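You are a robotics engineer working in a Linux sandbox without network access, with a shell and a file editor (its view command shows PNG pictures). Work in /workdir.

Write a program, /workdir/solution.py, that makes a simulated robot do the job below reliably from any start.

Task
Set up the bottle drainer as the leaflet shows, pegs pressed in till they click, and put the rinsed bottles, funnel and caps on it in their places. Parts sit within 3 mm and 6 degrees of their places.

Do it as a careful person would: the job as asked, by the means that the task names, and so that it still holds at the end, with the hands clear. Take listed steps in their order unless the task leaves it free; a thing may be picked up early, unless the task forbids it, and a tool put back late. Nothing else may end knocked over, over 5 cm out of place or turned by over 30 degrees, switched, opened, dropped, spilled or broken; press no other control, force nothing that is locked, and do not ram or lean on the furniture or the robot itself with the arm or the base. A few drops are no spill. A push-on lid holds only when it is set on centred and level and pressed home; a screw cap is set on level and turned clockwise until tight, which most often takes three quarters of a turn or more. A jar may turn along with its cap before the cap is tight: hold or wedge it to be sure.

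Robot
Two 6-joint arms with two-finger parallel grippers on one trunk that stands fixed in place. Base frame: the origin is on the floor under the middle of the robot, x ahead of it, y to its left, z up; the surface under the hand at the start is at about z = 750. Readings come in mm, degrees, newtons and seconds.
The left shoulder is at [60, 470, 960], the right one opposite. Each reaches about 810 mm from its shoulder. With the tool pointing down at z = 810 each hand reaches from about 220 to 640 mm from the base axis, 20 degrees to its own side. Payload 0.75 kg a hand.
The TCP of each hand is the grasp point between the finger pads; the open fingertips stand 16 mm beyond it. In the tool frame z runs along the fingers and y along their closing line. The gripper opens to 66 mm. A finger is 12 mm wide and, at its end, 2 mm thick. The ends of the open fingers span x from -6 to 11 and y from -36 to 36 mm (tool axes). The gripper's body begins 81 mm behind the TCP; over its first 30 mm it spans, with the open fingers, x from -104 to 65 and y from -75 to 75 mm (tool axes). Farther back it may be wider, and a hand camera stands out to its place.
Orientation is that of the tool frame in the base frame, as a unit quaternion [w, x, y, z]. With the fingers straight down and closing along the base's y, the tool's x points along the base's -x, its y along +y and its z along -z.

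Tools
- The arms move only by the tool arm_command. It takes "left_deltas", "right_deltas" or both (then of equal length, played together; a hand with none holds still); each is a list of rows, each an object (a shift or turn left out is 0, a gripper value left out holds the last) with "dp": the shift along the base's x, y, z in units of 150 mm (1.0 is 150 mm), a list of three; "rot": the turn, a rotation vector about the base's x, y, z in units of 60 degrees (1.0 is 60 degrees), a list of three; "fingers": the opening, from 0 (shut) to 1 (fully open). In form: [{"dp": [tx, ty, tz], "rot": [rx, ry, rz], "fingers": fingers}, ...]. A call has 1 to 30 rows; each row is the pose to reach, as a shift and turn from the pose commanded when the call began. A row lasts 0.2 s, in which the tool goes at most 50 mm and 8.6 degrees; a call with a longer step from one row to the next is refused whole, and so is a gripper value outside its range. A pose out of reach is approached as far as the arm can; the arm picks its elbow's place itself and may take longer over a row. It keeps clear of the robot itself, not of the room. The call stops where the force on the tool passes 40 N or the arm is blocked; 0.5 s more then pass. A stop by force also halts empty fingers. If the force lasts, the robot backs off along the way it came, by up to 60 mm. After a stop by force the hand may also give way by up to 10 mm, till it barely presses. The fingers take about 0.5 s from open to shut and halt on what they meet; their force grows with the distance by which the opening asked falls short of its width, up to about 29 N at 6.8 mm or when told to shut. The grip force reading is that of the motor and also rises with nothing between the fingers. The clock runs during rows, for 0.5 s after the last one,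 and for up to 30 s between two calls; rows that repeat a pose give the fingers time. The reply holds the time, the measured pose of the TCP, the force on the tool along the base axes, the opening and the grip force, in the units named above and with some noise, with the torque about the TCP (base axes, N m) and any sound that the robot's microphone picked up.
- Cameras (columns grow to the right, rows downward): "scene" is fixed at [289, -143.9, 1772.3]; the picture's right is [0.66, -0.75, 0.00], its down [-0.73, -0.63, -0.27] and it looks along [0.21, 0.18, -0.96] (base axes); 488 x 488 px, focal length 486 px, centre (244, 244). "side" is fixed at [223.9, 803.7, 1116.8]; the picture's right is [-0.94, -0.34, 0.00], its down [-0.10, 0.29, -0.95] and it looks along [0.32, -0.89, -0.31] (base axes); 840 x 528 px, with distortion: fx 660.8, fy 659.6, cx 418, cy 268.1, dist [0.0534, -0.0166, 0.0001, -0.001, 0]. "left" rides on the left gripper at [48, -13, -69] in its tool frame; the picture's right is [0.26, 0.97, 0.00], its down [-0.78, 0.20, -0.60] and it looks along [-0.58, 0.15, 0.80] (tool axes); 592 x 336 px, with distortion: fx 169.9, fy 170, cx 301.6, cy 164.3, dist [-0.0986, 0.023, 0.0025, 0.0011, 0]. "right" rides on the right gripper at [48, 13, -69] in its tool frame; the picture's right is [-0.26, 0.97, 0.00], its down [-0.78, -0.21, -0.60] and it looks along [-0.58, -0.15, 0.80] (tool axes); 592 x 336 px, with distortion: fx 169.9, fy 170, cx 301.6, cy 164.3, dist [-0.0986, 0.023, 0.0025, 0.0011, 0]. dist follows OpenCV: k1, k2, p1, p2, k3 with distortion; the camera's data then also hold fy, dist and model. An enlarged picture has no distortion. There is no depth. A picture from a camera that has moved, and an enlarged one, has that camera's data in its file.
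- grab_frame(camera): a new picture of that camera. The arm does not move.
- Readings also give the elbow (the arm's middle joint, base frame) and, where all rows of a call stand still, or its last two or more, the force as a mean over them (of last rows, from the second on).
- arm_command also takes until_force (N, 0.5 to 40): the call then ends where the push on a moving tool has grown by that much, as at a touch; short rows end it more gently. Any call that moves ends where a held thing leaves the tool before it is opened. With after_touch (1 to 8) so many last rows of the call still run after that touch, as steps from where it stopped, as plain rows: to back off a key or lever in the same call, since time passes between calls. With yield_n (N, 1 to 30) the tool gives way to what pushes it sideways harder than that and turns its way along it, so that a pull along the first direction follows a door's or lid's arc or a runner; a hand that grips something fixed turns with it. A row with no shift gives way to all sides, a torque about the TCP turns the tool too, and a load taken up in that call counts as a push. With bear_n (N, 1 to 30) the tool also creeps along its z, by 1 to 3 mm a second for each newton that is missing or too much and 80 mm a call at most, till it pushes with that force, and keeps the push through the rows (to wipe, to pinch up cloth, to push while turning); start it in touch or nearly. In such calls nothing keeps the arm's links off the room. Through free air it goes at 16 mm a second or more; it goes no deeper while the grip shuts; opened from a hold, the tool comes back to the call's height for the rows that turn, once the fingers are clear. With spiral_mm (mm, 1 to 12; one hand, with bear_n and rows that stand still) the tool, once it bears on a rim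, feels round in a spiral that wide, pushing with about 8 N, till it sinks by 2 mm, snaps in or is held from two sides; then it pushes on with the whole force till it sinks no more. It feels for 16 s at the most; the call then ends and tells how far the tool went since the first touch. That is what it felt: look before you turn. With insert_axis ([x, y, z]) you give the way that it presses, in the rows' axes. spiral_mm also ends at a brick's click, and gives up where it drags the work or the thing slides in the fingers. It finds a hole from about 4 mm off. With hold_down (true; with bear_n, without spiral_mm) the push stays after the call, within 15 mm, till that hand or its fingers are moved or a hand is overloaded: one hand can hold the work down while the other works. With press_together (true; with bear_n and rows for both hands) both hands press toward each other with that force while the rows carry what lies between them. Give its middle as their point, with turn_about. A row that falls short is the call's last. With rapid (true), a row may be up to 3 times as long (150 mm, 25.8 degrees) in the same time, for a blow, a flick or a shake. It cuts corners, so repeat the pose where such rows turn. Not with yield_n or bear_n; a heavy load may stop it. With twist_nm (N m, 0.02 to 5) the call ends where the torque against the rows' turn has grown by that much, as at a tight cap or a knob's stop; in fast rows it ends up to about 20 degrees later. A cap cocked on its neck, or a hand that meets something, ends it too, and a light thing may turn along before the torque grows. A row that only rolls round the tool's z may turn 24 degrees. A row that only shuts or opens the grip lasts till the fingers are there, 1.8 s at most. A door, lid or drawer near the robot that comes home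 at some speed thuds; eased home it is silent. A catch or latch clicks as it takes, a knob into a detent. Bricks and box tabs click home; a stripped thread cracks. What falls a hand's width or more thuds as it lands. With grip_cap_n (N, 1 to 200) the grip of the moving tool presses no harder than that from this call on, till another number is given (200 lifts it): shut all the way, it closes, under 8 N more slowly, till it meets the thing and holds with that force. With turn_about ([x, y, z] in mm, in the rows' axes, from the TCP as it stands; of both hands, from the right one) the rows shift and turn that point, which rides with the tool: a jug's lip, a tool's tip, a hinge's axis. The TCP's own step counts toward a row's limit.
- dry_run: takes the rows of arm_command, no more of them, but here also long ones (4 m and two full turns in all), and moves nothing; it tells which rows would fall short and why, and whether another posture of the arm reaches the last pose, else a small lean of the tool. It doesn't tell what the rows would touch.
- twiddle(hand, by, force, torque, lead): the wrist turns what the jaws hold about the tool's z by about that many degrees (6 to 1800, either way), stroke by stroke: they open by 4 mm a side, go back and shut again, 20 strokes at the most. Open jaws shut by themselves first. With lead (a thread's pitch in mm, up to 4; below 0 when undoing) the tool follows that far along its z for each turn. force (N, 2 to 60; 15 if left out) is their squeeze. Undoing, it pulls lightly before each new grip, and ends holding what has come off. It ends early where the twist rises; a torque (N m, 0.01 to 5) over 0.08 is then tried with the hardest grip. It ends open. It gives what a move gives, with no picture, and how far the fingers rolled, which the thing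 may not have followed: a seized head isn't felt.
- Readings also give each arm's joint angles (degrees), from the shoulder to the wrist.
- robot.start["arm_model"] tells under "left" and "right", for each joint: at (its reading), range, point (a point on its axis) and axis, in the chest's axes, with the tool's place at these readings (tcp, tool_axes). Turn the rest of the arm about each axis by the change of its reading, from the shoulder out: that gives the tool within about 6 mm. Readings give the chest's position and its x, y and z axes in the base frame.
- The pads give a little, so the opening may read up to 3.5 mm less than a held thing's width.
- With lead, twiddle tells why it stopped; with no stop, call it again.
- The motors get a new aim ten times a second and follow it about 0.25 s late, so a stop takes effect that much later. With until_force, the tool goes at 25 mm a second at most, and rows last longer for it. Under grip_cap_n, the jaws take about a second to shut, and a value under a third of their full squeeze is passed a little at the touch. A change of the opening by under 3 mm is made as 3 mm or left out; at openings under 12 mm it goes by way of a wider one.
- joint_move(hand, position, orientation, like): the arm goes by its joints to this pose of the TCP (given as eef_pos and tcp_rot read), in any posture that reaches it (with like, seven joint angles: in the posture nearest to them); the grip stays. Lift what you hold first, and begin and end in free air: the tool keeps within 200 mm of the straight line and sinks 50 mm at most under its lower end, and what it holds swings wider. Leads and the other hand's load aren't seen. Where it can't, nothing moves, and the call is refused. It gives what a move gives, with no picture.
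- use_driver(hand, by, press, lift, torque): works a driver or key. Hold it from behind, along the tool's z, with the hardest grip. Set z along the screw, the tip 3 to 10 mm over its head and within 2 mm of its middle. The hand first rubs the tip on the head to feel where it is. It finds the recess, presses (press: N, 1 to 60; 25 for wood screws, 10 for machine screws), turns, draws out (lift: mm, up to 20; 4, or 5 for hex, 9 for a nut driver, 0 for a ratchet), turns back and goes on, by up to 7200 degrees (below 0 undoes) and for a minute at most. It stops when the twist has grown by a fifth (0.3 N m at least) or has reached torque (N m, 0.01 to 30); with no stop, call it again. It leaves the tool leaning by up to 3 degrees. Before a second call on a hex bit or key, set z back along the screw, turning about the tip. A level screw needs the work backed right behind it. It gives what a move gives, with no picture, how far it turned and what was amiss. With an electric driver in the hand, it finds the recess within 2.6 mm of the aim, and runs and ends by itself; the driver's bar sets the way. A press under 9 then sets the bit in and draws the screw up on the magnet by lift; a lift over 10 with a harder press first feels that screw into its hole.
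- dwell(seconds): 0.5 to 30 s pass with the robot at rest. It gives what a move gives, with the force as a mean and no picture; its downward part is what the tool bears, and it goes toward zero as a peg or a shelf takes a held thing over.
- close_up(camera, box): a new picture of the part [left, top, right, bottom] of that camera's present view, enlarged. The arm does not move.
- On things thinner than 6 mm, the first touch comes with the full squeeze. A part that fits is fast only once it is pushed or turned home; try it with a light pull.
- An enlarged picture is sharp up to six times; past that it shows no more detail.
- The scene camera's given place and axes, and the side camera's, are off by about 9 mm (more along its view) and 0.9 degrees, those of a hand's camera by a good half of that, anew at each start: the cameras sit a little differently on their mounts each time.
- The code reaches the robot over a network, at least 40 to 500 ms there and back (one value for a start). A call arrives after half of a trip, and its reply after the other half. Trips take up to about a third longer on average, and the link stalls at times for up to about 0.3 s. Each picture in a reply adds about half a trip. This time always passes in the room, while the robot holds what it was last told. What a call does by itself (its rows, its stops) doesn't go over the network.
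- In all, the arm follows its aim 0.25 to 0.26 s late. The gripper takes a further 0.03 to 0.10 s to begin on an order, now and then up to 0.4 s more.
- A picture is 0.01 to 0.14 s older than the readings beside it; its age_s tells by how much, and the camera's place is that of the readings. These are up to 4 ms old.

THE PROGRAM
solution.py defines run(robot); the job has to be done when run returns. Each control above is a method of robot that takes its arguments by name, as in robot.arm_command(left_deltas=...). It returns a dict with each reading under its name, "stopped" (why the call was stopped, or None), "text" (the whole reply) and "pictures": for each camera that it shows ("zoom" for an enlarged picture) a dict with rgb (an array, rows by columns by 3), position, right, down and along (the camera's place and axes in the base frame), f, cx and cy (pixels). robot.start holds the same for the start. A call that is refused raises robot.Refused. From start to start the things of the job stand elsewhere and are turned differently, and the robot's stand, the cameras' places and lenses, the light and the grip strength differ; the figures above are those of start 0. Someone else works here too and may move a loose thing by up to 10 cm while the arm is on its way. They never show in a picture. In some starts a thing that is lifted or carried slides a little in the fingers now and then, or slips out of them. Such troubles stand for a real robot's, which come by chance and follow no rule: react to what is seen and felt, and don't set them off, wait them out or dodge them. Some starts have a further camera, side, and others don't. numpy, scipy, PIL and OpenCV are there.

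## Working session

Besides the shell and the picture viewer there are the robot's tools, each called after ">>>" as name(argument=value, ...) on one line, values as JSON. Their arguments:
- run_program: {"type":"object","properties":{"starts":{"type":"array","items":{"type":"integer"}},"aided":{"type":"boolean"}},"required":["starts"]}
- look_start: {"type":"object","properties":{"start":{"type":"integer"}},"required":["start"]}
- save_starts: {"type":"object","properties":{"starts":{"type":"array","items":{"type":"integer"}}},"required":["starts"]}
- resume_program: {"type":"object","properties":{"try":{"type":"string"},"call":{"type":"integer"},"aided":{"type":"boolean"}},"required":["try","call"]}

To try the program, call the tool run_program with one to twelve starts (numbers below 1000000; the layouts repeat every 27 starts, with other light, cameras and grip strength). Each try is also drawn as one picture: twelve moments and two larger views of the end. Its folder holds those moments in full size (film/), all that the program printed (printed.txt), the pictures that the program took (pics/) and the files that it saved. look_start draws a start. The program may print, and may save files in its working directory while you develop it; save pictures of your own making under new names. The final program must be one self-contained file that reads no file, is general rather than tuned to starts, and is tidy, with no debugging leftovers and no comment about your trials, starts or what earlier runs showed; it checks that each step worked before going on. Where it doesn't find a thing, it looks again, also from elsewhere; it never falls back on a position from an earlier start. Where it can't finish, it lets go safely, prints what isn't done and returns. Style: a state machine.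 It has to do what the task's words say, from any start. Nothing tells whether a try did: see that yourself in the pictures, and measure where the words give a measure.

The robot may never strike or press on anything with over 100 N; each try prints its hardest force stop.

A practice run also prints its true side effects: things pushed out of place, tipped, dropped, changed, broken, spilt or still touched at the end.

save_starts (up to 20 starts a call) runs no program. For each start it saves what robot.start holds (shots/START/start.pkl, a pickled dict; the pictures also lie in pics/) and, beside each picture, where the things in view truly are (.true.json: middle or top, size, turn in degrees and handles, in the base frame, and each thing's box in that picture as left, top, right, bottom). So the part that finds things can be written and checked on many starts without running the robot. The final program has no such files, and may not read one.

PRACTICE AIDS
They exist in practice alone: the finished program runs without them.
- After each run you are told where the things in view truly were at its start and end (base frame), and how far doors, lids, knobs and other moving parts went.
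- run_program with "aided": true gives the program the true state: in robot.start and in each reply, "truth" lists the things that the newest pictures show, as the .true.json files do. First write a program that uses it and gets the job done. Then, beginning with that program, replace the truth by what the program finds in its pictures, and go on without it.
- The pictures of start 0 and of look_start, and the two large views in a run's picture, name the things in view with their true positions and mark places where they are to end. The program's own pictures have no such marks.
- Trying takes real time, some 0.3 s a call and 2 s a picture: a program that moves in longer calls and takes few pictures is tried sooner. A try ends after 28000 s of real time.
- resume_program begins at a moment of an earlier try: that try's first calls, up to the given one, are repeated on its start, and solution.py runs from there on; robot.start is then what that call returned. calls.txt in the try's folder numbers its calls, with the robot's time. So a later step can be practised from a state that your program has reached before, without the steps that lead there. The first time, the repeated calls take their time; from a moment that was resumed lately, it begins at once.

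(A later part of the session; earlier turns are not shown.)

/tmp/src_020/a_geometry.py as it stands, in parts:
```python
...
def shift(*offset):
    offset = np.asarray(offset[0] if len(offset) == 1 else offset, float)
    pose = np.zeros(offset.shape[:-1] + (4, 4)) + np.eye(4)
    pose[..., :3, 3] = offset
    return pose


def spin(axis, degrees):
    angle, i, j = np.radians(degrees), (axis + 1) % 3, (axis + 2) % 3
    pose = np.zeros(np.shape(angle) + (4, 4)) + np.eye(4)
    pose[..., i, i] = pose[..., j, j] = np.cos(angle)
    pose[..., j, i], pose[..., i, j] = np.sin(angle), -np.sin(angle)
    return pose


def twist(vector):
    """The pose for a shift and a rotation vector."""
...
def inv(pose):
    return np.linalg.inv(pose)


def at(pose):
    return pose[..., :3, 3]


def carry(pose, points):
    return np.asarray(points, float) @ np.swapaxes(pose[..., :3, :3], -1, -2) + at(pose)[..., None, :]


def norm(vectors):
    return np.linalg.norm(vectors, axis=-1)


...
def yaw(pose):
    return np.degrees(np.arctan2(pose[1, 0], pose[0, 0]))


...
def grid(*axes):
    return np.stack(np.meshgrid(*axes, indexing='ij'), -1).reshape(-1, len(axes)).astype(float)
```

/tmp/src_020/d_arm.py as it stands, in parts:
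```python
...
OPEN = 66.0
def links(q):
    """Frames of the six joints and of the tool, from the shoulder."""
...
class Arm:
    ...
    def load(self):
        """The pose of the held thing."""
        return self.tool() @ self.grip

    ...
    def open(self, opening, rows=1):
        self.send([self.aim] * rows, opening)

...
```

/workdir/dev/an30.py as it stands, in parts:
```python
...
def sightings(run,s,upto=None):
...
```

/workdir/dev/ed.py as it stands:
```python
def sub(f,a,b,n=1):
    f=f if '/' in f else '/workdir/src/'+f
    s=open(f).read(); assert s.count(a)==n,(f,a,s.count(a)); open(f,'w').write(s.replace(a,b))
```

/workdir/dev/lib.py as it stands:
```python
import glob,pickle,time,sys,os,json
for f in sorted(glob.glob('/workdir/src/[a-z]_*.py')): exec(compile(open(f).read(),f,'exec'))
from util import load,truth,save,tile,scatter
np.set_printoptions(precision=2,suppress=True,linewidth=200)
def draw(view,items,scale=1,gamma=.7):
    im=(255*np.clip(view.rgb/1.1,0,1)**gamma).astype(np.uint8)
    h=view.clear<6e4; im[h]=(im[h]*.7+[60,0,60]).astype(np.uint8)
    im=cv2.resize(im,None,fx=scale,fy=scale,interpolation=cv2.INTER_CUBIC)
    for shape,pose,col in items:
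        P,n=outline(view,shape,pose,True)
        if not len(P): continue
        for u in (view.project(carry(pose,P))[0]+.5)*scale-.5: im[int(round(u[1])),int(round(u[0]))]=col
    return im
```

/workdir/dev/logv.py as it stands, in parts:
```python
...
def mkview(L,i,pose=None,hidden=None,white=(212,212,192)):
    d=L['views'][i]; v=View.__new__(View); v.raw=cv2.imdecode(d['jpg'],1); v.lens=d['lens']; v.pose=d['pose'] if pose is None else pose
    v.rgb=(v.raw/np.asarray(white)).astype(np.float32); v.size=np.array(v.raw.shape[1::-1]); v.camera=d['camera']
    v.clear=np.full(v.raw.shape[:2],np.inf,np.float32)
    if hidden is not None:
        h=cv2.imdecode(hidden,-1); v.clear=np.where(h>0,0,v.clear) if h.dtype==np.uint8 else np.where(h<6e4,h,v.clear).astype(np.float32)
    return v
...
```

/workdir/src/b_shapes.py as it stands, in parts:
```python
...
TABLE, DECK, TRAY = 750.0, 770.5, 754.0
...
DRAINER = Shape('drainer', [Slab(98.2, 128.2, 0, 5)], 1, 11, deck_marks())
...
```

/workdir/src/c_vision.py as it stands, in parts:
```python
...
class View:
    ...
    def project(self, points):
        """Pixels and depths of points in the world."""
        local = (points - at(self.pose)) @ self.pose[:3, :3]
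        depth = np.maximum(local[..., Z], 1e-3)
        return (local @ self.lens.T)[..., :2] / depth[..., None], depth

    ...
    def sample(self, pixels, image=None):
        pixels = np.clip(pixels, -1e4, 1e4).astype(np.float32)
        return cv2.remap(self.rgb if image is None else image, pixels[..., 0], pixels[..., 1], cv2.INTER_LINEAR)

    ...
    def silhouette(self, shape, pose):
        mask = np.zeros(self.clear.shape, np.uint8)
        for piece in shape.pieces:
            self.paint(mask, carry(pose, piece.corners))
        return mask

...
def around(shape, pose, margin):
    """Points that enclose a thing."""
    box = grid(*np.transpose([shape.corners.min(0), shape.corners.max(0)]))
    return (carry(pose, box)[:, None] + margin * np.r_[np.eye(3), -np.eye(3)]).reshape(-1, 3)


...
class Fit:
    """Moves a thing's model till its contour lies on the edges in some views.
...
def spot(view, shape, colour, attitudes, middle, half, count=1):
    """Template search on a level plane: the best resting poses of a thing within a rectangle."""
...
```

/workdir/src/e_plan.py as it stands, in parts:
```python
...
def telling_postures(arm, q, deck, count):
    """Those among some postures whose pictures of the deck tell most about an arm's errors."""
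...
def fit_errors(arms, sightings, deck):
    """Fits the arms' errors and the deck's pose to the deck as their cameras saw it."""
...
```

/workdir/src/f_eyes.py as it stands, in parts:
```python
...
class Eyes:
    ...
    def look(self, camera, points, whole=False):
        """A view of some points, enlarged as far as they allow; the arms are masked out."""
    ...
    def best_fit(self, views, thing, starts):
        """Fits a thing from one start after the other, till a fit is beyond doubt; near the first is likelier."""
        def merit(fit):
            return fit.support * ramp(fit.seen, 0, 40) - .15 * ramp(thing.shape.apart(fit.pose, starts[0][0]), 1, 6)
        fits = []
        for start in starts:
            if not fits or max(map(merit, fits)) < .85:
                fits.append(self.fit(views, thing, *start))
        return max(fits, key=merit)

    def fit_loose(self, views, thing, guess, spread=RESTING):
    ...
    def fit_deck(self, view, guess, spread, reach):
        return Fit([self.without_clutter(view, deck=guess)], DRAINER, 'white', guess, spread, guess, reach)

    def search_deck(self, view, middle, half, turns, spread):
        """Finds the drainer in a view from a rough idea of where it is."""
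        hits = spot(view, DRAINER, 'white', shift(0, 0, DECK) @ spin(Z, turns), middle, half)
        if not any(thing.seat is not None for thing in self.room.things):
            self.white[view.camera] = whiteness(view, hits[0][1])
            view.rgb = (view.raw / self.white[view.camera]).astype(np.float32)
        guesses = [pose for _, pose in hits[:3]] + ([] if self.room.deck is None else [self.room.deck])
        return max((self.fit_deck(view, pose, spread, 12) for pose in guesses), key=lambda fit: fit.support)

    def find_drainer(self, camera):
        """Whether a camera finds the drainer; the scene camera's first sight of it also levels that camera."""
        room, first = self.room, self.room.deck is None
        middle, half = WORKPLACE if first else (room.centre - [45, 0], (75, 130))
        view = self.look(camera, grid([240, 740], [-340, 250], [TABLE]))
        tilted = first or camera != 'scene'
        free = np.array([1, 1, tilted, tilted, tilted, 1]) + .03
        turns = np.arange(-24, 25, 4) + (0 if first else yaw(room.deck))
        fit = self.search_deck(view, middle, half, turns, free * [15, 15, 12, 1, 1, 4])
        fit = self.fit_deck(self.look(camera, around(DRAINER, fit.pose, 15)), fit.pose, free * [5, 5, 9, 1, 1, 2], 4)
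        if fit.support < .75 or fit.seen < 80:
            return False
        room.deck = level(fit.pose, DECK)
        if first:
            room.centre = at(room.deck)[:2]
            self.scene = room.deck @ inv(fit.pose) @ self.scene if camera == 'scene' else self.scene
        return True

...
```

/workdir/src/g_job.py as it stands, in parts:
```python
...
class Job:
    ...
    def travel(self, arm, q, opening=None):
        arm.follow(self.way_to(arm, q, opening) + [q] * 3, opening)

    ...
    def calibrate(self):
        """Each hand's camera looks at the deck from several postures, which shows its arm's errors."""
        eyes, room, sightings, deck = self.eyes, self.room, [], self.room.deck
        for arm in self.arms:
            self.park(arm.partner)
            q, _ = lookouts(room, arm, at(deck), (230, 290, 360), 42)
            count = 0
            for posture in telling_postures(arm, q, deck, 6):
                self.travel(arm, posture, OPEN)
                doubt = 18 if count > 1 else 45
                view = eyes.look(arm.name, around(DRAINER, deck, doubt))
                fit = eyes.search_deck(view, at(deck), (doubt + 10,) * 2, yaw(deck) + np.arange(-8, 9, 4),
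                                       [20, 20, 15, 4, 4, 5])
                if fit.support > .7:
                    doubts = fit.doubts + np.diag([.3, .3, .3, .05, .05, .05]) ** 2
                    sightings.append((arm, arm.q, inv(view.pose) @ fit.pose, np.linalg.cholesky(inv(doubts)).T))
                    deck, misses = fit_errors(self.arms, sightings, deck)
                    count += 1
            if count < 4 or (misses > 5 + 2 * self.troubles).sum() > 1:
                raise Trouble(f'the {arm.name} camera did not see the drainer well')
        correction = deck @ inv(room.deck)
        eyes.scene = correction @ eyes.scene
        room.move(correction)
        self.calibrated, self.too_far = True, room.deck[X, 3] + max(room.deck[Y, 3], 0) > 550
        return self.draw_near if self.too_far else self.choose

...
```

```bash
cd /workdir/src; cat c_vision.py
```

```text
# ---------------------------------------------------------------- seeing

def camera_pose(picture):
    pose = shift(picture['position'])
    pose[:3, :3] = Rotation.from_matrix(np.transpose([picture[k] for k in ('right', 'down', 'along')])).as_matrix()
    return pose


def lens(picture):
    return np.array([[picture['f'], 0, picture['cx'] - .5],
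                     [0, picture.get('fy', picture['f']), picture['cy'] - .5], [0, 0, 1]])


class View:
    """A white-balanced picture without distortion, and where it was taken from.

    clear is the depth up to which nothing is in the way of each pixel. doubt tells how far the view may show a
    thing from where other views have it, in mm and degrees.
    """
    doubt = 0.0, 0.0

    def __init__(self, picture, pose, white):
        self.lens, self.pose, rgb = lens(picture), pose, picture['rgb']
        if 'dist' in picture:
            rgb = cv2.undistort(rgb, self.lens, np.array(picture['dist'], float))
        self.raw = rgb
        self.rgb = (rgb / np.asarray(white)).astype(np.float32)
        self.size = np.array(rgb.shape[1::-1])
        self.clear = np.full(rgb.shape[:2], np.inf, np.float32)

    def project(self, points):
        """Pixels and depths of points in the world."""
        local = (points - at(self.pose)) @ self.pose[:3, :3]
        depth = np.maximum(local[..., Z], 1e-3)
        return (local @ self.lens.T)[..., :2] / depth[..., None], depth

    def back(self, pixels, height):
        """Where the rays through some pixels meet a level plane."""
        rays = np.c_[pixels, np.ones(len(pixels))] @ (self.pose[:3, :3] @ inv(self.lens)).T
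        return at(self.pose) + rays * ((height - self.pose[2, 3]) / rays[:, Z])[:, None]

    def sample(self, pixels, image=None):
        pixels = np.clip(pixels, -1e4, 1e4).astype(np.float32)
        return cv2.remap(self.rgb if image is None else image, pixels[..., 0], pixels[..., 1], cv2.INTER_LINEAR)

    def paint(self, mask, corners):
        pixels, depth = self.project(corners)
        if (depth > 12).sum() > 2:
            hull = cv2.convexHull(np.round(pixels[depth > 12] * 16).astype(np.int32))
            cv2.fillConvexPoly(mask, hull, 1, shift=4)

    def silhouette(self, shape, pose):
        mask = np.zeros(self.clear.shape, np.uint8)
        for piece in shape.pieces:
            self.paint(mask, carry(pose, piece.corners))
        return mask

    def masked(self, cover, margin):
        view = copy.copy(self)
        view.clear = np.where(cv2.dilate(cover, np.ones((margin, margin))), 0, self.clear)
        return view

    def hide_balls(self, balls):
        pixels, depth = self.project(balls[:, :3])
        for k in np.argsort(balls[:, 3] - depth):
            (column, row), far, radius = pixels[k], depth[k], balls[k, 3]
            if far > 2 * radius + 12 and max(abs(column), abs(row)) < 1e4:
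                size = int(self.lens[0, 0] * radius / far) + 1
                cv2.circle(self.clear, (int(column), int(row)), size, far - radius - 3, -1)

    def shows(self, pixels, depth):
        inside = (pixels > 4).all(-1) & (pixels < self.size - 5).all(-1) & (depth > 20)
        column, row = np.clip(pixels, 0, self.size - 1).astype(int).T
        return inside & (depth < self.clear[row, column])


def around(shape, pose, margin):
    """Points that enclose a thing."""
    box = grid(*np.transpose([shape.corners.min(0), shape.corners.max(0)]))
    return (carry(pose, box)[:, None] + margin * np.r_[np.eye(3), -np.eye(3)]).reshape(-1, 3)


def outline(view, shape, pose, with_marks, floor=0.0):
    """Points on a thing's visible contour above a floor (in its own frame), and their normals in the picture."""
    points, ahead, hulls = [], [], []
    for piece in shape.pieces:
        pixels, depth = view.project(carry(pose, piece.corners))
        pixels, corners = pixels[depth > 12].astype(np.float32), piece.corners[depth > 12]
        if len(corners) < 3:
            continue
        order = cv2.convexHull(pixels, clockwise=False, returnPoints=False)[:, 0]
        loop = corners[np.r_[order, order[0]]]
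        length = np.r_[0, np.cumsum(norm(np.diff(loop, axis=0)))]
        along = np.arange(.5, length[-1] - .5, max(1.5, length[-1] / 160))
        points.append(np.transpose([np.interp(along, length, c) for c in loop.T]))
        ahead.append(np.transpose([np.interp(along + .5, length, c) - np.interp(along - .5, length, c)
                                   for c in loop.T]))
    if not points:
        return np.zeros((0, 3)), np.zeros((0, 2))
    points, ahead = np.concatenate(points), np.concatenate(ahead)
    contour = len(points)
    if with_marks and shape.marks is not None:
        eye = at(inv(pose) @ view.pose) - shape.marks[:, :3]
        facing = (eye * shape.marks[:, 3:]).sum(1) > .1 * norm(eye)
        marks = shape.marks[(eye[:, Z] > 0) & (facing | (shape is DRAINER))]
        points, ahead = np.r_[points, marks[:, :3]], np.r_[ahead, np.cross(marks[:, 3:], [0, 0, 1])]
    pixels, depth = view.project(carry(pose, points))
    tangent = view.project(carry(pose, points + .3 * ahead))[0] - pixels
    normals = tangent[:, ::-1] * [1, -1] / np.maximum(norm(tangent), 1e-9)[:, None]
    covered = view.sample((pixels + 2 * normals)[None], view.silhouette(shape, pose))[0] > 0
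    covered[contour:] = False
    keep = view.shows(pixels, depth) & ~covered & (carry(pose, points)[:, Z] > floor)
    return points[keep], normals[keep]


def find_edges(view, pixels, normals, reach, colour, lenience):
    """Looks along each normal for the edge of a colour: its offset in pixels, how sure it is, and the colour inside.

    lenience is what an edge of another colour counts, as at a label, a highlight or a shadow.
    """
    steps = np.arange(-24, 25)
    step = np.maximum(reach / 19, .3)
    lines = pixels[:, None] + (step[:, None] * steps)[..., None] * normals[:, None]
    along = (normals[:, ::-1] * [1, -1] * (.7 + 2 * step[:, None]))[:, None]
    rgb = sum(view.sample(lines + way * along) for way in (-1, 0, 1)) / 3
    alike = cv2.blur(likeness(rgb, colour), (5, 1))
    smooth = cv2.GaussianBlur(rgb, (5, 1), 1.1)
    middle = np.arange(5, 44)
    inner, outer = smooth[:, middle - 2], smooth[:, middle + 2]
    contrast = norm(inner - outer)
    peak = np.zeros(contrast.shape, bool)
    peak[:, 1:-1] = (contrast[:, 1:-1] >= contrast[:, :-2]) & (contrast[:, 1:-1] > contrast[:, 2:])
    if colour == 'white':
        peak &= inner.min(-1) > outer.min(-1) - .12
    offsets = step[:, None] * steps[middle]
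    inside, outside = alike[:, middle - 4], alike[:, middle + 4]
    score = peak * contrast / (contrast + .1) * (inside + lenience[:, None] * (1 - inside)) * (1 - .55 * outside)
    best = np.clip((score * np.exp(-.7 * (offsets / np.maximum(reach, 1.5)[:, None]) ** 2)).argmax(1), 1, 37)
    rows = np.arange(len(best))
    before, top, after = (contrast[rows, best + k] for k in (-1, 0, 1))
    fine = np.clip((before - after) / (2 * (before - 2 * top + after) - 1e-9), -.5, .5)
    return offsets[rows, best] + fine * step, score[rows, best], alike[:, 6]


Edges = namedtuple('Edges', 'view share points normals found sure scale inside')


class Fit:
    """Moves a thing's model till its contour lies on the edges in some views.

    spread tells how far the guess may be off along and about the axes of the frame `about`. Each view may have the
    thing a little elsewhere, most of all along its line of sight. pose is what they agree on and last what the last
    view makes of it. support is the share of the visible contour that was found, in which long straight stretches
    count less; it is nil where the contour does not hold the thing's colour.
    """

    def __init__(self, views, shape, colour, guess, spread, about=None, reach=6.0, squeeze=np.eye(4), floor=0.0):
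        middle = carry(guess, [shape.middle])[0]
        about = shift(middle) if about is None else about
        self.shape, self.colour, self.floor = shape, colour, floor
        self.place = lambda step: about @ twist(step) @ inv(about) @ guess @ squeeze
        shares = np.zeros((len(views), 6, len(views) + 1, 7))
        for k, view in enumerate(views):
            shares[k, :, 0, :6] = np.diag(spread)
            shares[k, :, k + 1, :6] = np.diag(np.repeat(view.doubt, 3))
            shares[k, :3, k + 1, 6] = shape.size_doubt * (middle - at(view.pose)) @ about[:3, :3]
        shares = shares.reshape(len(views), 6, -1)
        self.step, reaches = np.zeros(shares.shape[-1]), [reach]
        while reaches[-1] > 1.3:
            reaches.append(reaches[-1] * .6)
        for reach in [reach] + reaches + reaches[-1:]:
            edges = list(filter(None, (self.edges(view, share, reach) for view, share in zip(views, shares))))
            for _ in range(4):
                hits = self.improve(edges)
        self.seen, self.support = len(hits), 0.0
        if edges:
            weights = np.concatenate([(np.abs(edge.normals @ edge.normals.T) > .9).sum(1) ** -.5 for edge in edges])
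            filled = np.concatenate([edge.inside for edge in edges]).mean()
            self.support = np.average(hits, weights=weights) * ramp(filled, .15, .35)
        self.doubts = shares[0] @ inv(self.information) @ shares[0].T
        poses = self.place([spread * self.step[:6], shares[-1, :, :-1] @ self.step[:-1]]) @ inv(squeeze)
        self.pose, self.last = poses @ spin(Z, -yaw(inv(guess) @ poses[0]) * shape.round)

    def edges(self, view, share, reach):
        pose, near = self.place(share @ self.step), reach < 3
        points, normals = outline(view, self.shape, pose, near, self.floor)
        keep = near | ~self.shape.labelled(points)
        points, normals = points[keep], normals[keep]
        if not len(points):
            return None
        pixels, depth = view.project(carry(pose, points))
        reach = reach * view.lens[0, 0] / depth
        lenience = np.where(self.shape.labelled(points), 1, .3 * near)
        offsets, sure, inside = find_edges(view, pixels, normals, reach, self.colour, lenience)
        found = pixels + offsets[:, None] * normals
        return Edges(view, share, points, normals, found, sure, np.maximum(reach / 3, .5), inside)

    def improve(self, edges):
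        """One step toward the edges; tells which points of the contour lie on one."""
        hits, self.information, pull = [], np.eye(len(self.step)), self.step.copy()
        for view, share, points, normals, found, sure, scale, _ in edges:
            poses = self.place(share @ self.step + np.r_[np.zeros((1, 6)), .01 * np.eye(6)])
            misses = ((view.project(carry(poses, points))[0] - found) * normals).sum(-1)
            slope = share.T @ (misses[1:] - misses[0]) / .01
            weight = ramp(sure, .1, .5) / (1 + (misses[0] / scale) ** 2) / (scale + .5) ** 2
            self.information += (slope * weight) @ slope.T
            pull += (slope * weight) @ misses[0]
            hits += list((sure > .15) & (np.abs(misses[0]) < 1.5 * scale + .3))
        self.step = self.step - np.linalg.solve(self.information, pull)
        return hits


def spot(view, shape, colour, attitudes, middle, half, count=1):
    """Template search on a level plane: the best resting poses of a thing within a rectangle."""
    pitch = max(1.0, shape.top / 60, np.ptp(shape.corners[:, Y]) / 90)
    margin = norm(shape.corners - shape.middle).max() * 1.2 + 10
    found, alike = [], likeness(view.rgb, colour) * np.isinf(view.clear)
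    for attitude in attitudes:
        centre = carry(attitude, [shape.middle])[0]
        pose = shift(middle[X] - centre[X], middle[Y] - centre[Y], 0) @ attitude

        def plan(reach):
            xs, ys = (pitch * np.arange(-int(r / pitch), int(r / pitch) + 1) for r in reach)
            points = grid(middle[X] + xs, middle[Y] + ys, [centre[Z]])
            return view.project(points)[0].reshape(len(xs), len(ys), 2)
        inside = view.sample(plan([margin, margin]), view.silhouette(shape, pose).astype(np.float32))
        band = cv2.dilate(inside, np.ones((9, 9))) - inside
        template = inside / max(inside.sum(), 1) - .7 * band / max(band.sum(), 1)
        scores = cv2.matchTemplate(view.sample(plan(np.add(half, margin)), alike), template, cv2.TM_CCORR)
        for _ in range(count):
            cell = np.array(np.unravel_index(scores.argmax(), scores.shape))
            offset = (cell - (np.array(scores.shape) - 1) / 2) * pitch
            found.append((float(scores.max()), shift(*offset, 0) @ pose))
            cv2.circle(scores, (int(cell[1]), int(cell[0])), int(22 / pitch), -1, -1)
    return sorted(found, key=lambda hit: -hit[0])


def whiteness(view, deck):
    """A camera's colour of white, from the deck."""
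    points = carry(deck, grid(np.arange(-90, 90, 3), np.arange(-120, 120, 3), [0]))
    pixels, depth = view.project(points)
    rgb = view.sample(pixels[view.shows(pixels, depth)][None], view.raw)[0].astype(float)
    bright = np.percentile(rgb[:, 1], 70)
    plain = rgb[(rgb.max(1) < 250) & (rgb.min(1) > .65 * rgb.max(1)) & (rgb[:, 1] > .55 * bright)]
    return bright * (np.median(plain / plain[:, 1:2], 0) if len(plain) > 30 else np.array([1, 1, .9]))
```

```bash
cd /workdir/dev; cat logv.py | head -40; ls v /workdir/v 2>/dev/null | head -20
```

```text
"""python logv.py RUN f82 f85 v30 ... : draws fits (f) or plain views (v) of a run's log into v/log.png"""
from lib import *
def getlog(run):
    d=glob.glob(f'/workdir/runs/{run}*')[0] if not os.path.isdir(run) else run
    return pickle.load(open(d+'/log.pkl','rb'))
def mkview(L,i,pose=None,hidden=None,white=(212,212,192)):
    d=L['views'][i]; v=View.__new__(View); v.raw=cv2.imdecode(d['jpg'],1); v.lens=d['lens']; v.pose=d['pose'] if pose is None else pose
    v.rgb=(v.raw/np.asarray(white)).astype(np.float32); v.size=np.array(v.raw.shape[1::-1]); v.camera=d['camera']
    v.clear=np.full(v.raw.shape[:2],np.inf,np.float32)
    if hidden is not None:
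        h=cv2.imdecode(hidden,-1); v.clear=np.where(h>0,0,v.clear) if h.dtype==np.uint8 else np.where(h<6e4,h,v.clear).astype(np.float32)
    return v
def fitviews(L,k): return [mkview(L,*x) for x in L['fits'][k]['views']]
def crop(im,v,shape,pose,scale,m=25):
    u,d=v.project(carry(pose,shape.corners)); u=u[d>12]*scale
    if not len(u): return im
    lo=np.clip(u.min(0)-m*scale,0,np.array(im.shape[1::-1])-20).astype(int); hi=np.maximum(np.clip(u.max(0)+m*scale,0,im.shape[1::-1]).astype(int),lo+20); return im[lo[1]:hi[1],lo[0]:hi[0]]
def fitsize(im,W=640,H=480):
    s=min(W/im.shape[1],H/im.shape[0]); return cv2.resize(im,None,fx=s,fy=s,interpolation=cv2.INTER_AREA if s<1 else cv2.INTER_CUBIC)
def dots(im,v,shape,pose,scale,col):
    P,n=outline(v,shape,pose,True)
    if len(P):
        for u in (v.project(carry(pose,P))[0]+.5)*scale-.5: cv2.circle(im,(int(round(u[0])),int(round(u[1]))),0 if scale<2 else 1,col,-1)
def show(v,shape,poses,label='',whole=False,W=640,H=480):
    u,d=v.project(carry(poses[0][0],shape.corners)); u=np.clip(u[d>12],0,v.size)
    ext=v.size if whole or not len(u) else np.minimum(np.ptp(u,axis=0)+50,v.size); s=min(W/ext[0],H/ext[1],4)
    im=draw(v,[],s)
    for p,c in poses: dots(im,v,shape,p,s,c)
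    if not whole: im=crop(im,v,shape,poses[0][0],s)
    im=np.ascontiguousarray(im[:H,:W]); cv2.putText(im,label,(3,14),0,.5,(255,255,0),1); return im
if __name__=='__main__':
    L=getlog(sys.argv[1]); ims=[]; args=[a for a in sys.argv[2:] if a[0]!='-']; n=2 if len(args)<=3 else 3; W,H=(640,440) if n==2 else (500,380)
    for a in args:
        k=int(a[1:])
        if a[0] in 'fF':
            f=L['fits'][k]; sh=globals()[f['shape']]
            for v in fitviews(L,k): ims.append(show(v,sh,[(f['pose'],(255,0,0))]+([(f['guess'],(0,0,255))] if '-g' in sys.argv else []),f'{a} {v.camera} {f["support"]:.2f}',a[0]=='F',W,H))
        else:
            v=mkview(L,k); im=fitsize(draw(v,[]),W,H); cv2.putText(im,f'{a} n{L["views"][k]["n"]} {v.camera}',(3,14),0,.5,(255,255,0),1); ims.append(im)
    save('/workdir/v/log.png',tile(ims,min(n,len(ims)))); print(len(L['views']),'views',len(L['fits']),'fits')
/workdir/v:
a.png
b.png
log.png
log2.png
scenes0.png
scenes1.png
scenes2.png
tr24.png
tr26.png
tr27.png
```

```bash
cd /workdir/dev; export OMP_NUM_THREADS=1 OPENBLAS_NUM_THREADS=1; python logv.py 021_start71 F89 F93 F97 F105 F69 F101
```

```text
245 views 1541 fits
```

View /workdir/v/log.png

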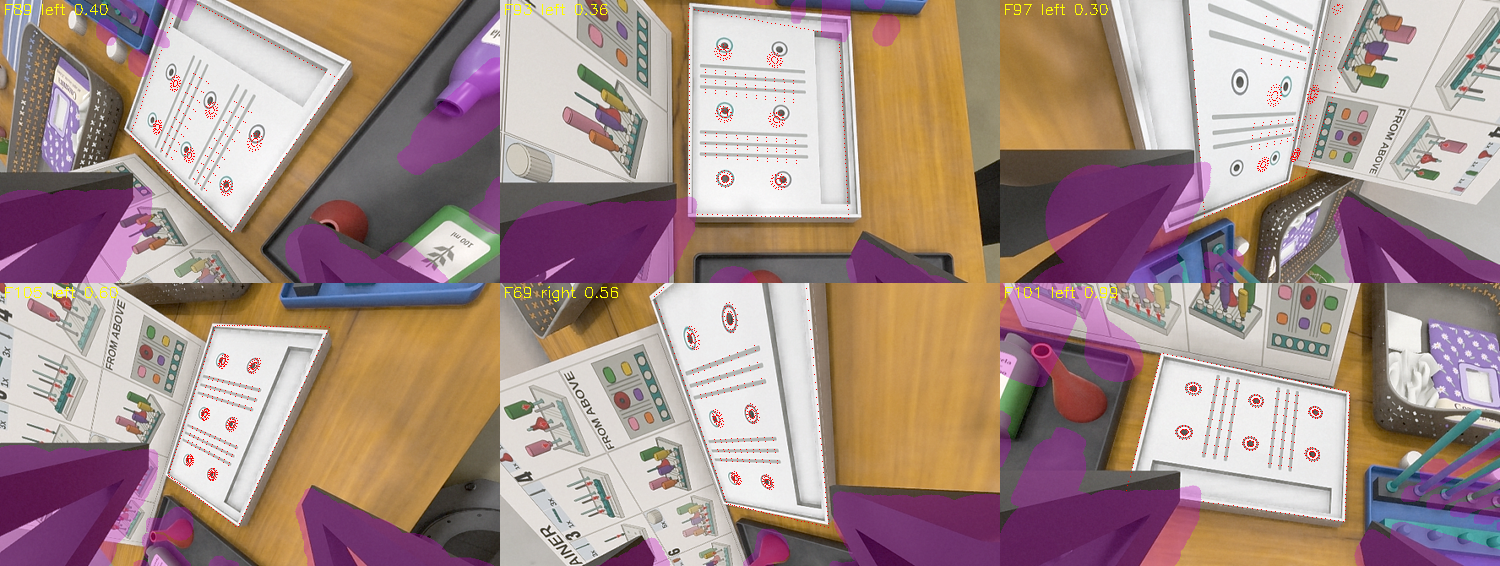

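```bash
cd /workdir/dev; cat lib.py | head -30; cat ../src/a_geometry.py | sed -n 14,104p
```

```text
import glob,pickle,time,sys,os,json
for f in sorted(glob.glob('/workdir/src/[a-z]_*.py')): exec(compile(open(f).read(),f,'exec'))
from util import load,truth,save,tile,scatter
np.set_printoptions(precision=2,suppress=True,linewidth=200)
def draw(view,items,scale=1,gamma=.7):
    im=(255*np.clip(view.rgb/1.1,0,1)**gamma).astype(np.uint8)
    h=view.clear<6e4; im[h]=(im[h]*.7+[60,0,60]).astype(np.uint8)
    im=cv2.resize(im,None,fx=scale,fy=scale,interpolation=cv2.INTER_CUBIC)
    for shape,pose,col in items:
        P,n=outline(view,shape,pose,True)
        if not len(P): continue
        for u in (view.project(carry(pose,P))[0]+.5)*scale-.5: im[int(round(u[1])),int(round(u[0]))]=col
    return im
X, Y, Z = 0, 1, 2


class Trouble(Exception):
    """A step did not work."""


# ---------------------------------------------------------------- geometry

def shift(*offset):
    offset = np.asarray(offset[0] if len(offset) == 1 else offset, float)
    pose = np.zeros(offset.shape[:-1] + (4, 4)) + np.eye(4)
    pose[..., :3, 3] = offset
    return pose


def spin(axis, degrees):
    angle, i, j = np.radians(degrees), (axis + 1) % 3, (axis + 2) % 3
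    pose = np.zeros(np.shape(angle) + (4, 4)) + np.eye(4)
    pose[..., i, i] = pose[..., j, j] = np.cos(angle)
    pose[..., j, i], pose[..., i, j] = np.sin(angle), -np.sin(angle)
    return pose


def twist(vector):
    """The pose for a shift and a rotation vector."""
    vector = np.array(vector, float)
    pose = shift(vector[..., :3])
    turns = Rotation.from_rotvec(vector[..., 3:].reshape(-1, 3), degrees=True)
    pose[..., :3, :3] = turns.as_matrix().reshape(pose.shape[:-2] + (3, 3))
    return pose


def untwist(pose):
    turns = Rotation.from_matrix(pose[..., :3, :3].reshape(-1, 3, 3)).as_rotvec(degrees=True)
    return np.concatenate([at(pose), turns.reshape(at(pose).shape)], -1)


def inv(pose):
    return np.linalg.inv(pose)


def at(pose):
    return pose[..., :3, 3]


def carry(pose, points):
    return np.asarray(points, float) @ np.swapaxes(pose[..., :3, :3], -1, -2) + at(pose)[..., None, :]


def norm(vectors):
    return np.linalg.norm(vectors, axis=-1)


def change(first, second):
    """Shift and turn from one pose to another, along the world's axes."""
    step = untwist(second @ inv(first))
    step[..., :3] = at(second) - at(first)
    return step


def moved(pose, step):
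    step = np.asarray(step, float)
    return shift(at(pose)) @ twist(step) @ shift(-at(pose)) @ pose


def between(first, second, count):
    return moved(first, np.linspace(0, 1, count + 1)[1:, None] * change(first, second))


def yaw(pose):
    return np.degrees(np.arctan2(pose[1, 0], pose[0, 0]))


def level(pose, height):
    return shift(pose[0, 3], pose[1, 3], height) @ spin(Z, yaw(pose))


def aimed(heading, tilt, roll=0.0):
    """A tool attitude: fingers tilted from straight down toward a heading."""
    return spin(Z, heading) @ spin(Y, 180.0 - np.asarray(tilt)) @ spin(Z, roll)


def ramp(value, low, high):
    return np.clip((value - low) / (high - low), 0, 1)


def grid(*axes):
    return np.stack(np.meshgrid(*axes, indexing='ij'), -1).reshape(-1, len(axes)).astype(float)
```

```bash
cd /workdir/dev; export OMP_NUM_THREADS=1 OPENBLAS_NUM_THREADS=1; cat > calb.py <<'EOF'
from logv import *
def cases(runs):
    for d in sorted(sum((glob.glob(f'/workdir/runs/{r}_start*') for r in runs),[])):
        L=pickle.load(open(d+'/log.pkl','rb')); S=L['states']; ks=sorted(S)
        k0=[k for k in ks if S[k]['state']=='calibrate'][0]; k1=[k for k in ks if k>k0][0]; st=S[k0]; seen=set()
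        for f in L['fits']:
            if k0<f['n']<=k1 and f['shape']=='DRAINER' and f['views'][0][0] not in seen:
                i,pose,hid,white=f['views'][0]; seen.add(i); v=mkview(L,i,pose,hid,white); c=v.camera
                if c=='scene': continue
                cam=shift(60,470*(1 if c=='left' else -1),960)@links(L['views'][i]['q'][c])[-1]@st['arms'][c]['mount']
                v.pose=cam; yield d[-11:],i,v,st['deck']
def old(v,deck):
    hits=spot(v,DRAINER,'white',shift(0,0,DECK)@spin(Z,yaw(deck)+np.arange(-8,9,4)),at(deck),(55,55))
    return hits,[Fit([v],DRAINER,'white',p,[20,20,15,4,4,5],p,12) for p in [h[1] for h in hits[:3]]+[deck]]
def swung(v,deck,hit,roll):
    eye=at(v.pose); a,b=at(deck)-eye,at(hit)-eye; a,b=a/norm(a),b/norm(b)
    return shift(eye)@twist(np.r_[0,0,0,np.degrees(np.cross(a,b))+roll*b])@shift(-eye)@deck
if __name__=='__main__':
    R=[]
    for name,i,v,deck in cases(sys.argv[1:]):
        hits,fo=old(v,deck)
        fn=[Fit([v],DRAINER,'white',p,[20,20,15,4,4,5],p,12) for p in [swung(v,deck,hits[0][1],r) for r in (0,-4,4,-8,8)]]
        so,sn=[f.support for f in fo],[f.support for f in fn]; R.append(so+sn)
        if max(so)<.9 or max(sn[:3])<.9: print(name,i,v.camera,np.array(so),np.array(sn),flush=True)
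    R=np.array(R); print(len(R),(R>.9).mean(0),'old',(R[:,:4].max(1)>.9).mean(),'new3',(R[:,4:7].max(1)>.9).mean(),'new5',(R[:,4:].max(1)>.9).mean(),'both',(R.max(1)>.9).mean())
EOF
(time python calb.py 019 > /tmp/c19.txt 2>&1 &) ; time python calb.py 021; sleep 5; cat /tmp/c19.txt
```

```text
021_start59 12 left [0.29 0.36 0.18 0.15] [0.25 0.27 0.21 0.23 0.21]
021_start63 10 right [0.28 0.35 0.28 0.24] [0.27 0.34 0.28 0.44 0.33]
021_start65 11 left [0.37 0.43 0.38 0.34] [0.37 0.37 0.41 0.38 0.5 ]
021_start65 12 left [0.29 0.36 0.36 0.36] [0.28 0.29 0.55 0.35 1.  ]
021_start65 13 left [0.36 0.36 0.32 0.27] [0.97 0.97 0.98 0.97 0.98]
021_start68 5 right [0.42 0.42 0.33 0.96] [0.43 0.43 0.42 0.44 0.32]
021_start68 10 right [0.32 0.3  0.4  1.  ] [0.32 0.31 0.26 0.35 0.27]
021_start71 6 right [0.57 0.57 0.6  0.48] [0.59 0.6  0.57 0.6  0.57]
021_start71 9 right [0.5  0.63 0.45 0.63] [0.44 0.63 0.3  0.62 0.27]
021_start71 11 left [0.4  0.32 0.28 0.39] [0.34 0.34 0.46 0.33 0.53]
021_start71 12 left [0.37 0.36 0.29 0.31] [0.53 0.36 0.53 0.36 0.32]
021_start71 13 left [0.31 0.31 0.35 0.21] [0.26 0.25 0.24 0.26 0.21]
021_start71 15 left [0.6  0.59 0.59 0.25] [0.6  0.6  1.   0.59 0.2 ]
021_start74 5 right [0.28 0.3  0.34 0.3 ] [0.3  0.28 0.27 0.41 0.22]
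021_start74 7 right [0.31 0.31 0.3  0.31] [0.38 0.29 0.29 0.3  0.31]
021_start74 8 right [0.39 0.29 0.4  0.28] [0.32 0.32 0.33 1.   0.32]
021_start79 16 left [0.45 0.37 0.32 0.31] [1.   1.   0.43 1.   0.46]
144 [0.83 0.83 0.85 0.49 0.85 0.88 0.86 0.87 0.84] old 0.8958333333333334 new3 0.9027777777777778 new5 0.9166666666666666 both 0.9305555555555556
019_start34 11 left [0.34 0.4  0.36 0.34] [0.34 0.46 0.38 0.25 0.35]
019_start34 12 left [0.98 0.98 0.98 0.25] [0.34 0.33 0.31 0.98 0.31]
019_start34 14 left [0.23 0.24 0.25 0.3 ] [0.25 0.21 0.24 0.21 0.21]
019_start36 5 right [0.31 0.33 0.31 0.13] [0.77 0.37 0.31 0.28 0.31]
019_start38 11 left [0.39 0.36 0.36 0.3 ] [0.28 0.26 0.29 0.26 0.37]
019_start38 13 left [0.25 0.24 0.25 0.29] [0.3  0.16 0.26 0.17 0.29]
019_start38 16 left [0.35 0.36 0.32 0.34] [0.33 0.35 0.33 0.32 0.27]
019_start41 9 right [0.35 0.35 0.35 0.35] [0.35 0.35 0.35 0.35 0.35]
019_start41 14 left [0.23 0.2  0.23 0.19] [1.   0.31 0.2  0.2  0.29]
019_start43 10 right [0.4  0.4  0.4  0.28] [0.4  0.4  0.37 0.4  1.  ]
019_start43 16 left [0.34 0.34 1.   1.  ] [0.33 0.34 0.46 0.31 1.  ]
019_start44 5 right [0.37 0.37 0.37 0.37] [0.37 0.37 0.37 0.37 0.37]
019_start44 7 right [0.52 0.53 0.53 0.31] [0.53 0.53 0.53 0.52 0.53]
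019_start44 9 right [0.57 0.57 0.57 0.58] [0.57 0.57 0.57 0.57 0.57]
019_start47 7 right [0.19 0.26 0.25 0.23] [0.16 0.19 0.22 0.19 0.14]
019_start47 8 right [1.   1.   0.64 1.  ] [0.73 0.69 0.73 1.   0.61]
019_start47 9 right [0.33 0.45 0.41 0.32] [0.33 0.43 0.41 0.52 0.41]
019_start47 10 right [0.25 0.23 0.37 0.22] [1. 1. 1. 1. 1.]
019_start48 9 right [0.37 0.38 0.35 0.24] [0.37 1.   0.37 1.   0.58]
126 [0.84 0.82 0.83 0.46 0.83 0.82 0.83 0.81 0.85] old 0.873015873015873 new3 0.873015873015873 new5 0.9047619047619048 both 0.9047619047619048
real	0m49.001s
user	0m47.440s
sys	0m0.946s

real	0m55.199s
user	0m53.930s
sys	0m0.531s
```

```bash
cd /workdir/dev; export OMP_NUM_THREADS=1 OPENBLAS_NUM_THREADS=1; cat > calb2.py <<'EOF'
from calb import *
def virtual(v,deck):
    """camera turns that bring the deck's marks onto the dark spots"""
    eye=at(v.pose); sight=at(deck)-eye; far=norm(sight)
    frame=shift(eye); frame[:3,:3]=Rotation.align_vectors([sight/far],[[0,0,1]])[0].as_matrix()
    pitch=1.5
    def plan(fr,n): return v.project(carry(fr,grid(pitch*np.arange(-n,n+1),pitch*np.arange(-n,n+1),[far])))[0].reshape(2*n+1,2*n+1,2)
    grey=v.rgb.min(-1); img=np.clip(cv2.GaussianBlur(grey,(0,0),.7),0,1)
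    sil=v.silhouette(DRAINER,deck).astype(np.float32)
    ink=np.zeros_like(sil)
    for u in v.project(carry(deck,DRAINER.marks[:,:3]))[0]: cv2.circle(ink,tuple(np.round(u).astype(int)),1,1,-1)
    big=v.sample(plan(frame,150),img); big=big-cv2.GaussianBlur(big,(0,0),5)
    out=[]
    for roll in range(-8,9,2):
        P=plan(frame@spin(Z,roll),110); t=-cv2.GaussianBlur(v.sample(P,ink),(0,0),1.2); t=t-cv2.GaussianBlur(t,(0,0),5)
        sc=cv2.matchTemplate(big,t,cv2.TM_CCORR)
        c=(np.array(np.unravel_index(sc.argmax(),sc.shape))-40)*pitch
        out.append((sc.max(),frame@twist([0,0,0,-np.degrees(c[1]/far),np.degrees(c[0]/far),0])@spin(Z,-roll)@inv(frame)@deck))
    return sorted(out,key=lambda h:-h[0])
R=[]
for name,i,v,deck in cases(sys.argv[1:]):
    hits,fo=old(v,deck); so=max(f.support for f in fo)
    t=time.time(); H=virtual(v,deck); t=time.time()-t
    sv=[Fit([v],DRAINER,'white',p,[20,20,15,4,4,5],p,r).support for _,p in H[:2] for r in (5,10)]
    k=0
    if so<.9:
        ch=np.random.default_rng(0)
        for k in range(1,61):
            p=hits[k%3][1]@twist(ch.normal(0,[5,5,10,4,4,3]))
            if Fit([v],DRAINER,'white',p,[20,20,15,4,4,5],p,12).support>.9: break
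    R.append([so,*sv,k])
    if so<.9 or max(sv)<.9: print(name,i,v.camera,'%.2f'%so,np.array(sv),k,'%.2f'%t,flush=True)
R=np.array(R); print(len(R),(R[:,:5]>.9).mean(0),(R[:,1:5].max(1)>.9).mean(),(R[:,5]<60).mean())
EOF
(time python calb2.py 019 > /tmp/c19.txt 2>&1 &) ; time python calb2.py 021; sleep 5; cat /tmp/c19.txt
```

```text
021_start59 12 left 0.36 [1. 1. 1. 1.] 1 0.06
021_start63 10 right 0.35 [0.52 1.   0.37 1.  ] 11 0.06
021_start65 11 left 0.43 [1. 1. 1. 1.] 1 0.06
021_start65 12 left 0.36 [0.57 1.   0.56 1.  ] 8 0.05
021_start65 13 left 0.36 [0.97 0.97 0.97 0.97] 8 0.06
021_start68 10 right 1.00 [0.27 0.27 0.21 0.41] 0 0.05
021_start68 14 left 1.00 [0.39 0.29 0.37 0.38] 0 0.05
021_start71 6 right 0.60 [1.   0.54 0.61 0.55] 60 0.06
021_start71 9 right 0.63 [1.   1.   0.55 0.83] 1 0.06
021_start71 11 left 0.40 [1.   1.   0.53 0.55] 1 0.06
021_start71 12 left 0.37 [0.44 1.   0.38 1.  ] 11 0.06
021_start71 13 left 0.35 [0.56 0.32 0.4  0.36] 60 0.06
021_start71 15 left 0.60 [1.  0.6 0.7 0.6] 1 0.06
021_start74 5 right 0.34 [0.48 1.   0.41 1.  ] 28 0.06
021_start74 7 right 0.31 [1. 1. 1. 1.] 28 0.06
021_start74 8 right 0.40 [1. 1. 1. 1.] 10 0.06
021_start79 10 right 1.00 [0.21 0.18 0.36 0.33] 0 0.06
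021_start79 16 left 0.45 [1. 1. 1. 1.] 11 0.06
021_start80 6 right 1.00 [0.27 0.26 0.26 0.27] 0 0.06
144 [0.9  0.81 0.95 0.78 0.92] 0.9652777777777778 0.9861111111111112
019_start32 14 left 1.00 [0.22 0.38 0.24 0.41] 0 0.05
019_start34 11 left 0.40 [1.   1.   0.28 1.  ] 11 0.06
019_start34 14 left 0.30 [0.31 0.31 0.53 0.36] 60 0.06
019_start36 5 right 0.33 [0.73 1.   1.   1.  ] 7 0.06
019_start38 7 right 1.00 [0.28 0.29 0.38 0.37] 0 0.05
019_start38 10 right 1.00 [0.34 0.39 0.37 0.39] 0 0.06
019_start38 11 left 0.39 [0.26 0.27 0.25 0.26] 12 0.05
019_start38 12 left 1.00 [0.39 0.33 0.35 0.38] 0 0.06
019_start38 13 left 0.29 [0.35 0.3  0.36 0.39] 60 0.06
019_start38 14 left 1.00 [0.31 0.31 0.26 0.38] 0 0.06
019_start38 16 left 0.36 [0.2  0.2  0.21 0.18] 9 0.05
019_start39 14 left 0.99 [0.16 0.15 0.13 0.12] 0 0.06
019_start41 9 right 0.35 [0.94 1.   0.93 1.  ] 11 0.05
019_start41 13 left 1.00 [0.43 0.51 0.66 0.51] 0 0.06
019_start41 14 left 0.23 [1. 1. 1. 1.] 60 0.06
019_start43 5 right 1.00 [0.16 0.23 0.2  0.18] 0 0.05
019_start43 10 right 0.40 [1. 1. 1. 1.] 14 0.07
019_start43 16 left 1.00 [0.23 0.16 0.18 0.21] 0 0.05
019_start44 5 right 0.37 [1. 1. 1. 1.] 60 0.05
019_start44 7 right 0.53 [0.73 0.53 0.35 0.53] 43 0.06
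019_start44 9 right 0.58 [1.  1.  0.6 1. ] 2 0.06
019_start47 7 right 0.26 [0.26 1.   1.   1.  ] 60 0.06
019_start47 9 right 0.45 [0.6  0.61 0.45 0.61] 15 0.06
019_start47 10 right 0.37 [1. 1. 1. 1.] 9 0.06
019_start48 9 right 0.38 [1. 1. 1. 1.] 10 0.06
126 [0.87 0.77 0.85 0.73 0.87] 0.8809523809523809 0.9603174603174603
real	0m58.328s
user	0m56.986s
sys	0m0.682s

real	0m58.354s
user	0m56.814s
sys	0m0.683s
```

```bash
cd /workdir/dev; export OMP_NUM_THREADS=1 OPENBLAS_NUM_THREADS=1; cp -r ../src /tmp/src_021; cat > /tmp/e.py <<'EOF'
from ed import sub
sub('c_vision.py','''def spot(view,''','''def best_of(fits, merit, enough):
    """The best of some fits, which are made only till one is beyond doubt."""
    best = next(fits)
    while merit(best) < enough and (fit := next(fits, None)):
        best = max(best, fit, key=merit)
    return best


def spot(view,''')
sub('f_eyes.py','''        """Fits a thing from one start after the other, till a fit is beyond doubt; near the first is likelier."""''','''        """Fits a thing from one start after the other; near the first it is likelier to be."""''')
sub('f_eyes.py','''        fits = []
        for start in starts:
            if not fits or max(map(merit, fits)) < .85:
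                fits.append(self.fit(views, thing, *start))
        return max(fits, key=merit)
''','''        return best_of((self.fit(views, thing, *start) for start in starts), merit, .85)
''')
sub('f_eyes.py','''    def search_deck(self, view, middle, half, turns, spread):
        """Finds the drainer in a view from a rough idea of where it is."""''','''    def search_deck(self, view, known, middle, half, turns, spread):
        """Finds the drainer in a view: where it was known to be, or else within a rectangle."""''')
sub('f_eyes.py','''        guesses = [pose for _, pose in hits[:3]] + ([] if self.room.deck is None else [self.room.deck])
        return max((self.fit_deck(view, pose, spread, 12) for pose in guesses), key=lambda fit: fit.support)
''','''        shakes = np.random.default_rng(0).normal(0, np.multiply(spread, [.25, .25, .7, 1, 1, .6]), (16, 6))
        guesses = [] if known is None else [known]
        guesses += [pose @ shake for shake in [np.eye(4), *twist(shakes)] for _, pose in hits[:3]]
        return best_of((self.fit_deck(view, pose, spread, 12) for pose in guesses), lambda fit: fit.support, .92)
''')
sub('f_eyes.py','self.search_deck(view, middle, half, turns, free','self.search_deck(view, room.deck, middle, half, turns, free')
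sub('g_job.py','''            count = 0
            for posture in telling_postures(arm, q, deck, 6):
                self.travel(arm, posture, OPEN)
                doubt = 18 if count > 1 else 45
                view = eyes.look(arm.name, around(DRAINER, deck, doubt))
                fit = eyes.search_deck(view, at(deck), (doubt + 10,) * 2, yaw(deck) + np.arange(-8, 9, 4),
                                       [20, 20, 15, 4, 4, 5])
                if fit.support > .7:
                    doubts = fit.doubts + np.diag([.3, .3, .3, .05, .05, .05]) ** 2
                    sightings.append((arm, arm.q, inv(view.pose) @ fit.pose, np.linalg.cholesky(inv(doubts)).T))
                    deck, misses = fit_errors(self.arms, sightings, deck)
                    count += 1
''','''            postures, count = telling_postures(arm, q[self.troubles::self.troubles + 1], deck, 6), 0
            for posture in postures:
                self.travel(arm, posture, OPEN)
                doubt = 18 if count > 1 else 45
                view = eyes.look(arm.name, around(DRAINER, deck, doubt))
                fit = eyes.search_deck(view, deck, at(deck), (doubt + 10,) * 2, yaw(deck) + np.arange(-8, 9, 4),
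                                       [20, 20, 15, 4, 4, 5])
                if fit.support > .85:
                    doubts = fit.doubts + np.diag([.3, .3, .3, .05, .05, .05]) ** 2
                    sightings.append((arm, arm.q, inv(view.pose) @ fit.pose, np.linalg.cholesky(inv(doubts)).T))
                    deck, misses = fit_errors(self.arms, sightings, deck)
                    count += 1
                elif len(postures) < 11:
                    postures.append(posture)
''')
EOF
PYTHONPATH=. python /tmp/e.py; python --version; ./tr.sh 021_start63 535 551 200
```

```text
Python 3.13.15
[536 748] fit#468 CAP pale ['scene', 'left', 'right'] sup 0.80/104 [ 0.1 0.1 0.8 -0.4 -0.6 -0. ]
[536 748] fit#469 CAP pale ['scene', 'left', 'right'] sup 0.80/104 [ 0.1 0.1 0.8 -0.4 -0.6 -0. ]
[536 748] fit#470 CAP pale ['scene', 'left', 'right'] sup 0.81/104 [ 0.1 0.1 0.8 -0.8 -0.8 -0. ]
[536 748] fit#471 CAP pale ['scene', 'left', 'right'] sup 0.80/103 [ 1.9 0.5 0.8 1.1 -10. 0.3]
[536 748] fit#472 CAP pale ['scene', 'left', 'right'] sup 0.77/104 [-1.8 -0.3 0.5 -2.3 7. -0. ]
[536 748] fit#473 CAP pale ['scene', 'left', 'right'] sup 0.80/104 [ 3.9 0.9 0.4 3.6 -21.2 1.1]
[536 748] fit#474 CAP pale ['scene', 'left', 'right'] sup 0.62/107 [-4.7 -1. -0.2 -2.7 6.2 -0.4]
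[536 748] fit#475 CAP pale ['scene', 'left', 'right'] sup 0.63/107 [ 6.9 1.5 -2. 4.4 -22.5 1.3]
[536 748] fit#476 CAP pale ['scene', 'left', 'right'] sup 0.53/107 [-7. -1.6 -2. -3.4 10.6 -0.5]
[536 748] measure slide 1.1 offset [-0.2 0.5 2.1] top [-0.6 0.7] turn [-0.8 -1.1 -0.1]
[536 748] == let_go cap 2 right h12 tilt17 head14 roll0 
[538 751] == check cap 2 
[541 751] fit#480 CAP pale ['scene', 'left', 'right'] sup 0.96/243 [ 0.6 -0.1 0.5 -0.3 0. 0. ]
[541 751] seated cap 2 sup 0.96/243 [ 0.3 0.3 0.5 -0.3 0. -0.1]
[541 751] seat [ 0.32 0.34 0.5 -0.28 0.04 -0.09] miss [0.74 0.28]
[541 751] == fetch cap 3 
[541 751] plan cost 1.4 right h14 tilt15 head0 roll0 
[544 765] fit#481 CAP pale ['right'] sup 0.99/108 [ 1.3 -0. 0.4 -0. -0.1 0. ]
[545 766] steer right err [-1.28 0.58 -0.33 -0.05 0.22 0.07]
[546 768] steer right err [-0.39 0.95 -0.76 0.13 0.3 0.03]
[547 770] gripped right 27.2 N 14.0
[548 771] == align cap 3 right h14 tilt15 head0 roll0 
[548 771] TROUBLE align cap 3 there is no free way for the right arm
[548 771] == recover cap 3 right h14 tilt15 head15 roll0 
[549 772] gripped right 27.0 N 14.2
[551 772] == align cap 3 right h14 tilt15 head15 roll0 
[551 772] TROUBLE align cap 3 there is no free way for the right arm
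[551 772] == recover cap 3 right h14 tilt15 head15 roll0 
```

```bash
cd /workdir/dev; export OMP_NUM_THREADS=1 OPENBLAS_NUM_THREADS=1; sed -n 1,30p replay.py | cut -c1-260
```

```text
"""Replays logged looks with the present source."""
from fin import *
import types
class Stub: pass
def world(L,n,start):
    """A job as it stood at the last state change before call n."""
    r=Stub(); r.start=load(start%27); j=Job(r); st=L['states'][max(k for k in L['states'] if k<n)]
    by={t.name:t for t in j.room.things}
    for a in j.arms:
        d=dict(st['arms'][a.name]); h=d.pop('held'); vars(a).update(d); a.held=h and by[h]; a.errors=np.r_[a.errors,0,0][:17]
    j.room.deck=st['deck']; j.room.centre=st['centre']; j.eyes.scene=st['scene']; j.eyes.white=st['white']
    for k,v in st['solids'].items(): setattr(j.room,k,[Solid(*s) for s in v])
    for t in j.room.things: t.pose,t.seat,t.slot,t.done,t.tries,t.clicked=st["things"][t.name]
    j.thing=st['thing'] and by[st['thing']]; j.state=st['state']; j.used=[]
    def look(camera,points,whole=False):
        i=[i for i in j.ids if L['views'][i]['camera']==camera][0]; v=mkview(L,i,white=j.eyes.white[camera]); v.id=i
        v.hide_balls(np.concatenate([arm.balls(load=False)+[0,0,0,1.5 if arm.name==camera else 4] for arm in j.arms]))
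        j.used.append(v); return v
    j.eyes.look=look
    return j
def pose_arms(j,L,i):
    for a in j.arms: a.q=L['views'][i]['q'][a.name]; a.opening=L['views'][i]['opening'][a.name]
def true_offset(L,ids,thing,near):
    """True offset of the thing's middle from its place, tilt and turn"""
    tr=[t for i in ids for t in L['views'][i]['truth'] or []]; d=[t for t in tr if t['name']=='bottle drainer']
    name={'peg':'long peg','rail':'cap rail','cap':'rinsed cap','funnel':'small funnel'}.get(thing.shape.kind,'rinsed '+thing.name)
    c=[t for t in tr if t['name']==name and norm(t['centre']-near)<25]
    if not d or not c or 'short' in thing.name: return None
    t=min(c,key=lambda t:norm(t['centre']-near)); D=shift(*d[0]['centre'][:2],DECK)@spin(Z,d[0]['yaw']+90)
    return np.r_[at(inv(D@thing.place@shift(thing.shape.middle))@shift(t['centre'])),min(t['tilt'],180-t['tilt']),(t['yaw']-d[0]['yaw']+90)%180-90]
```

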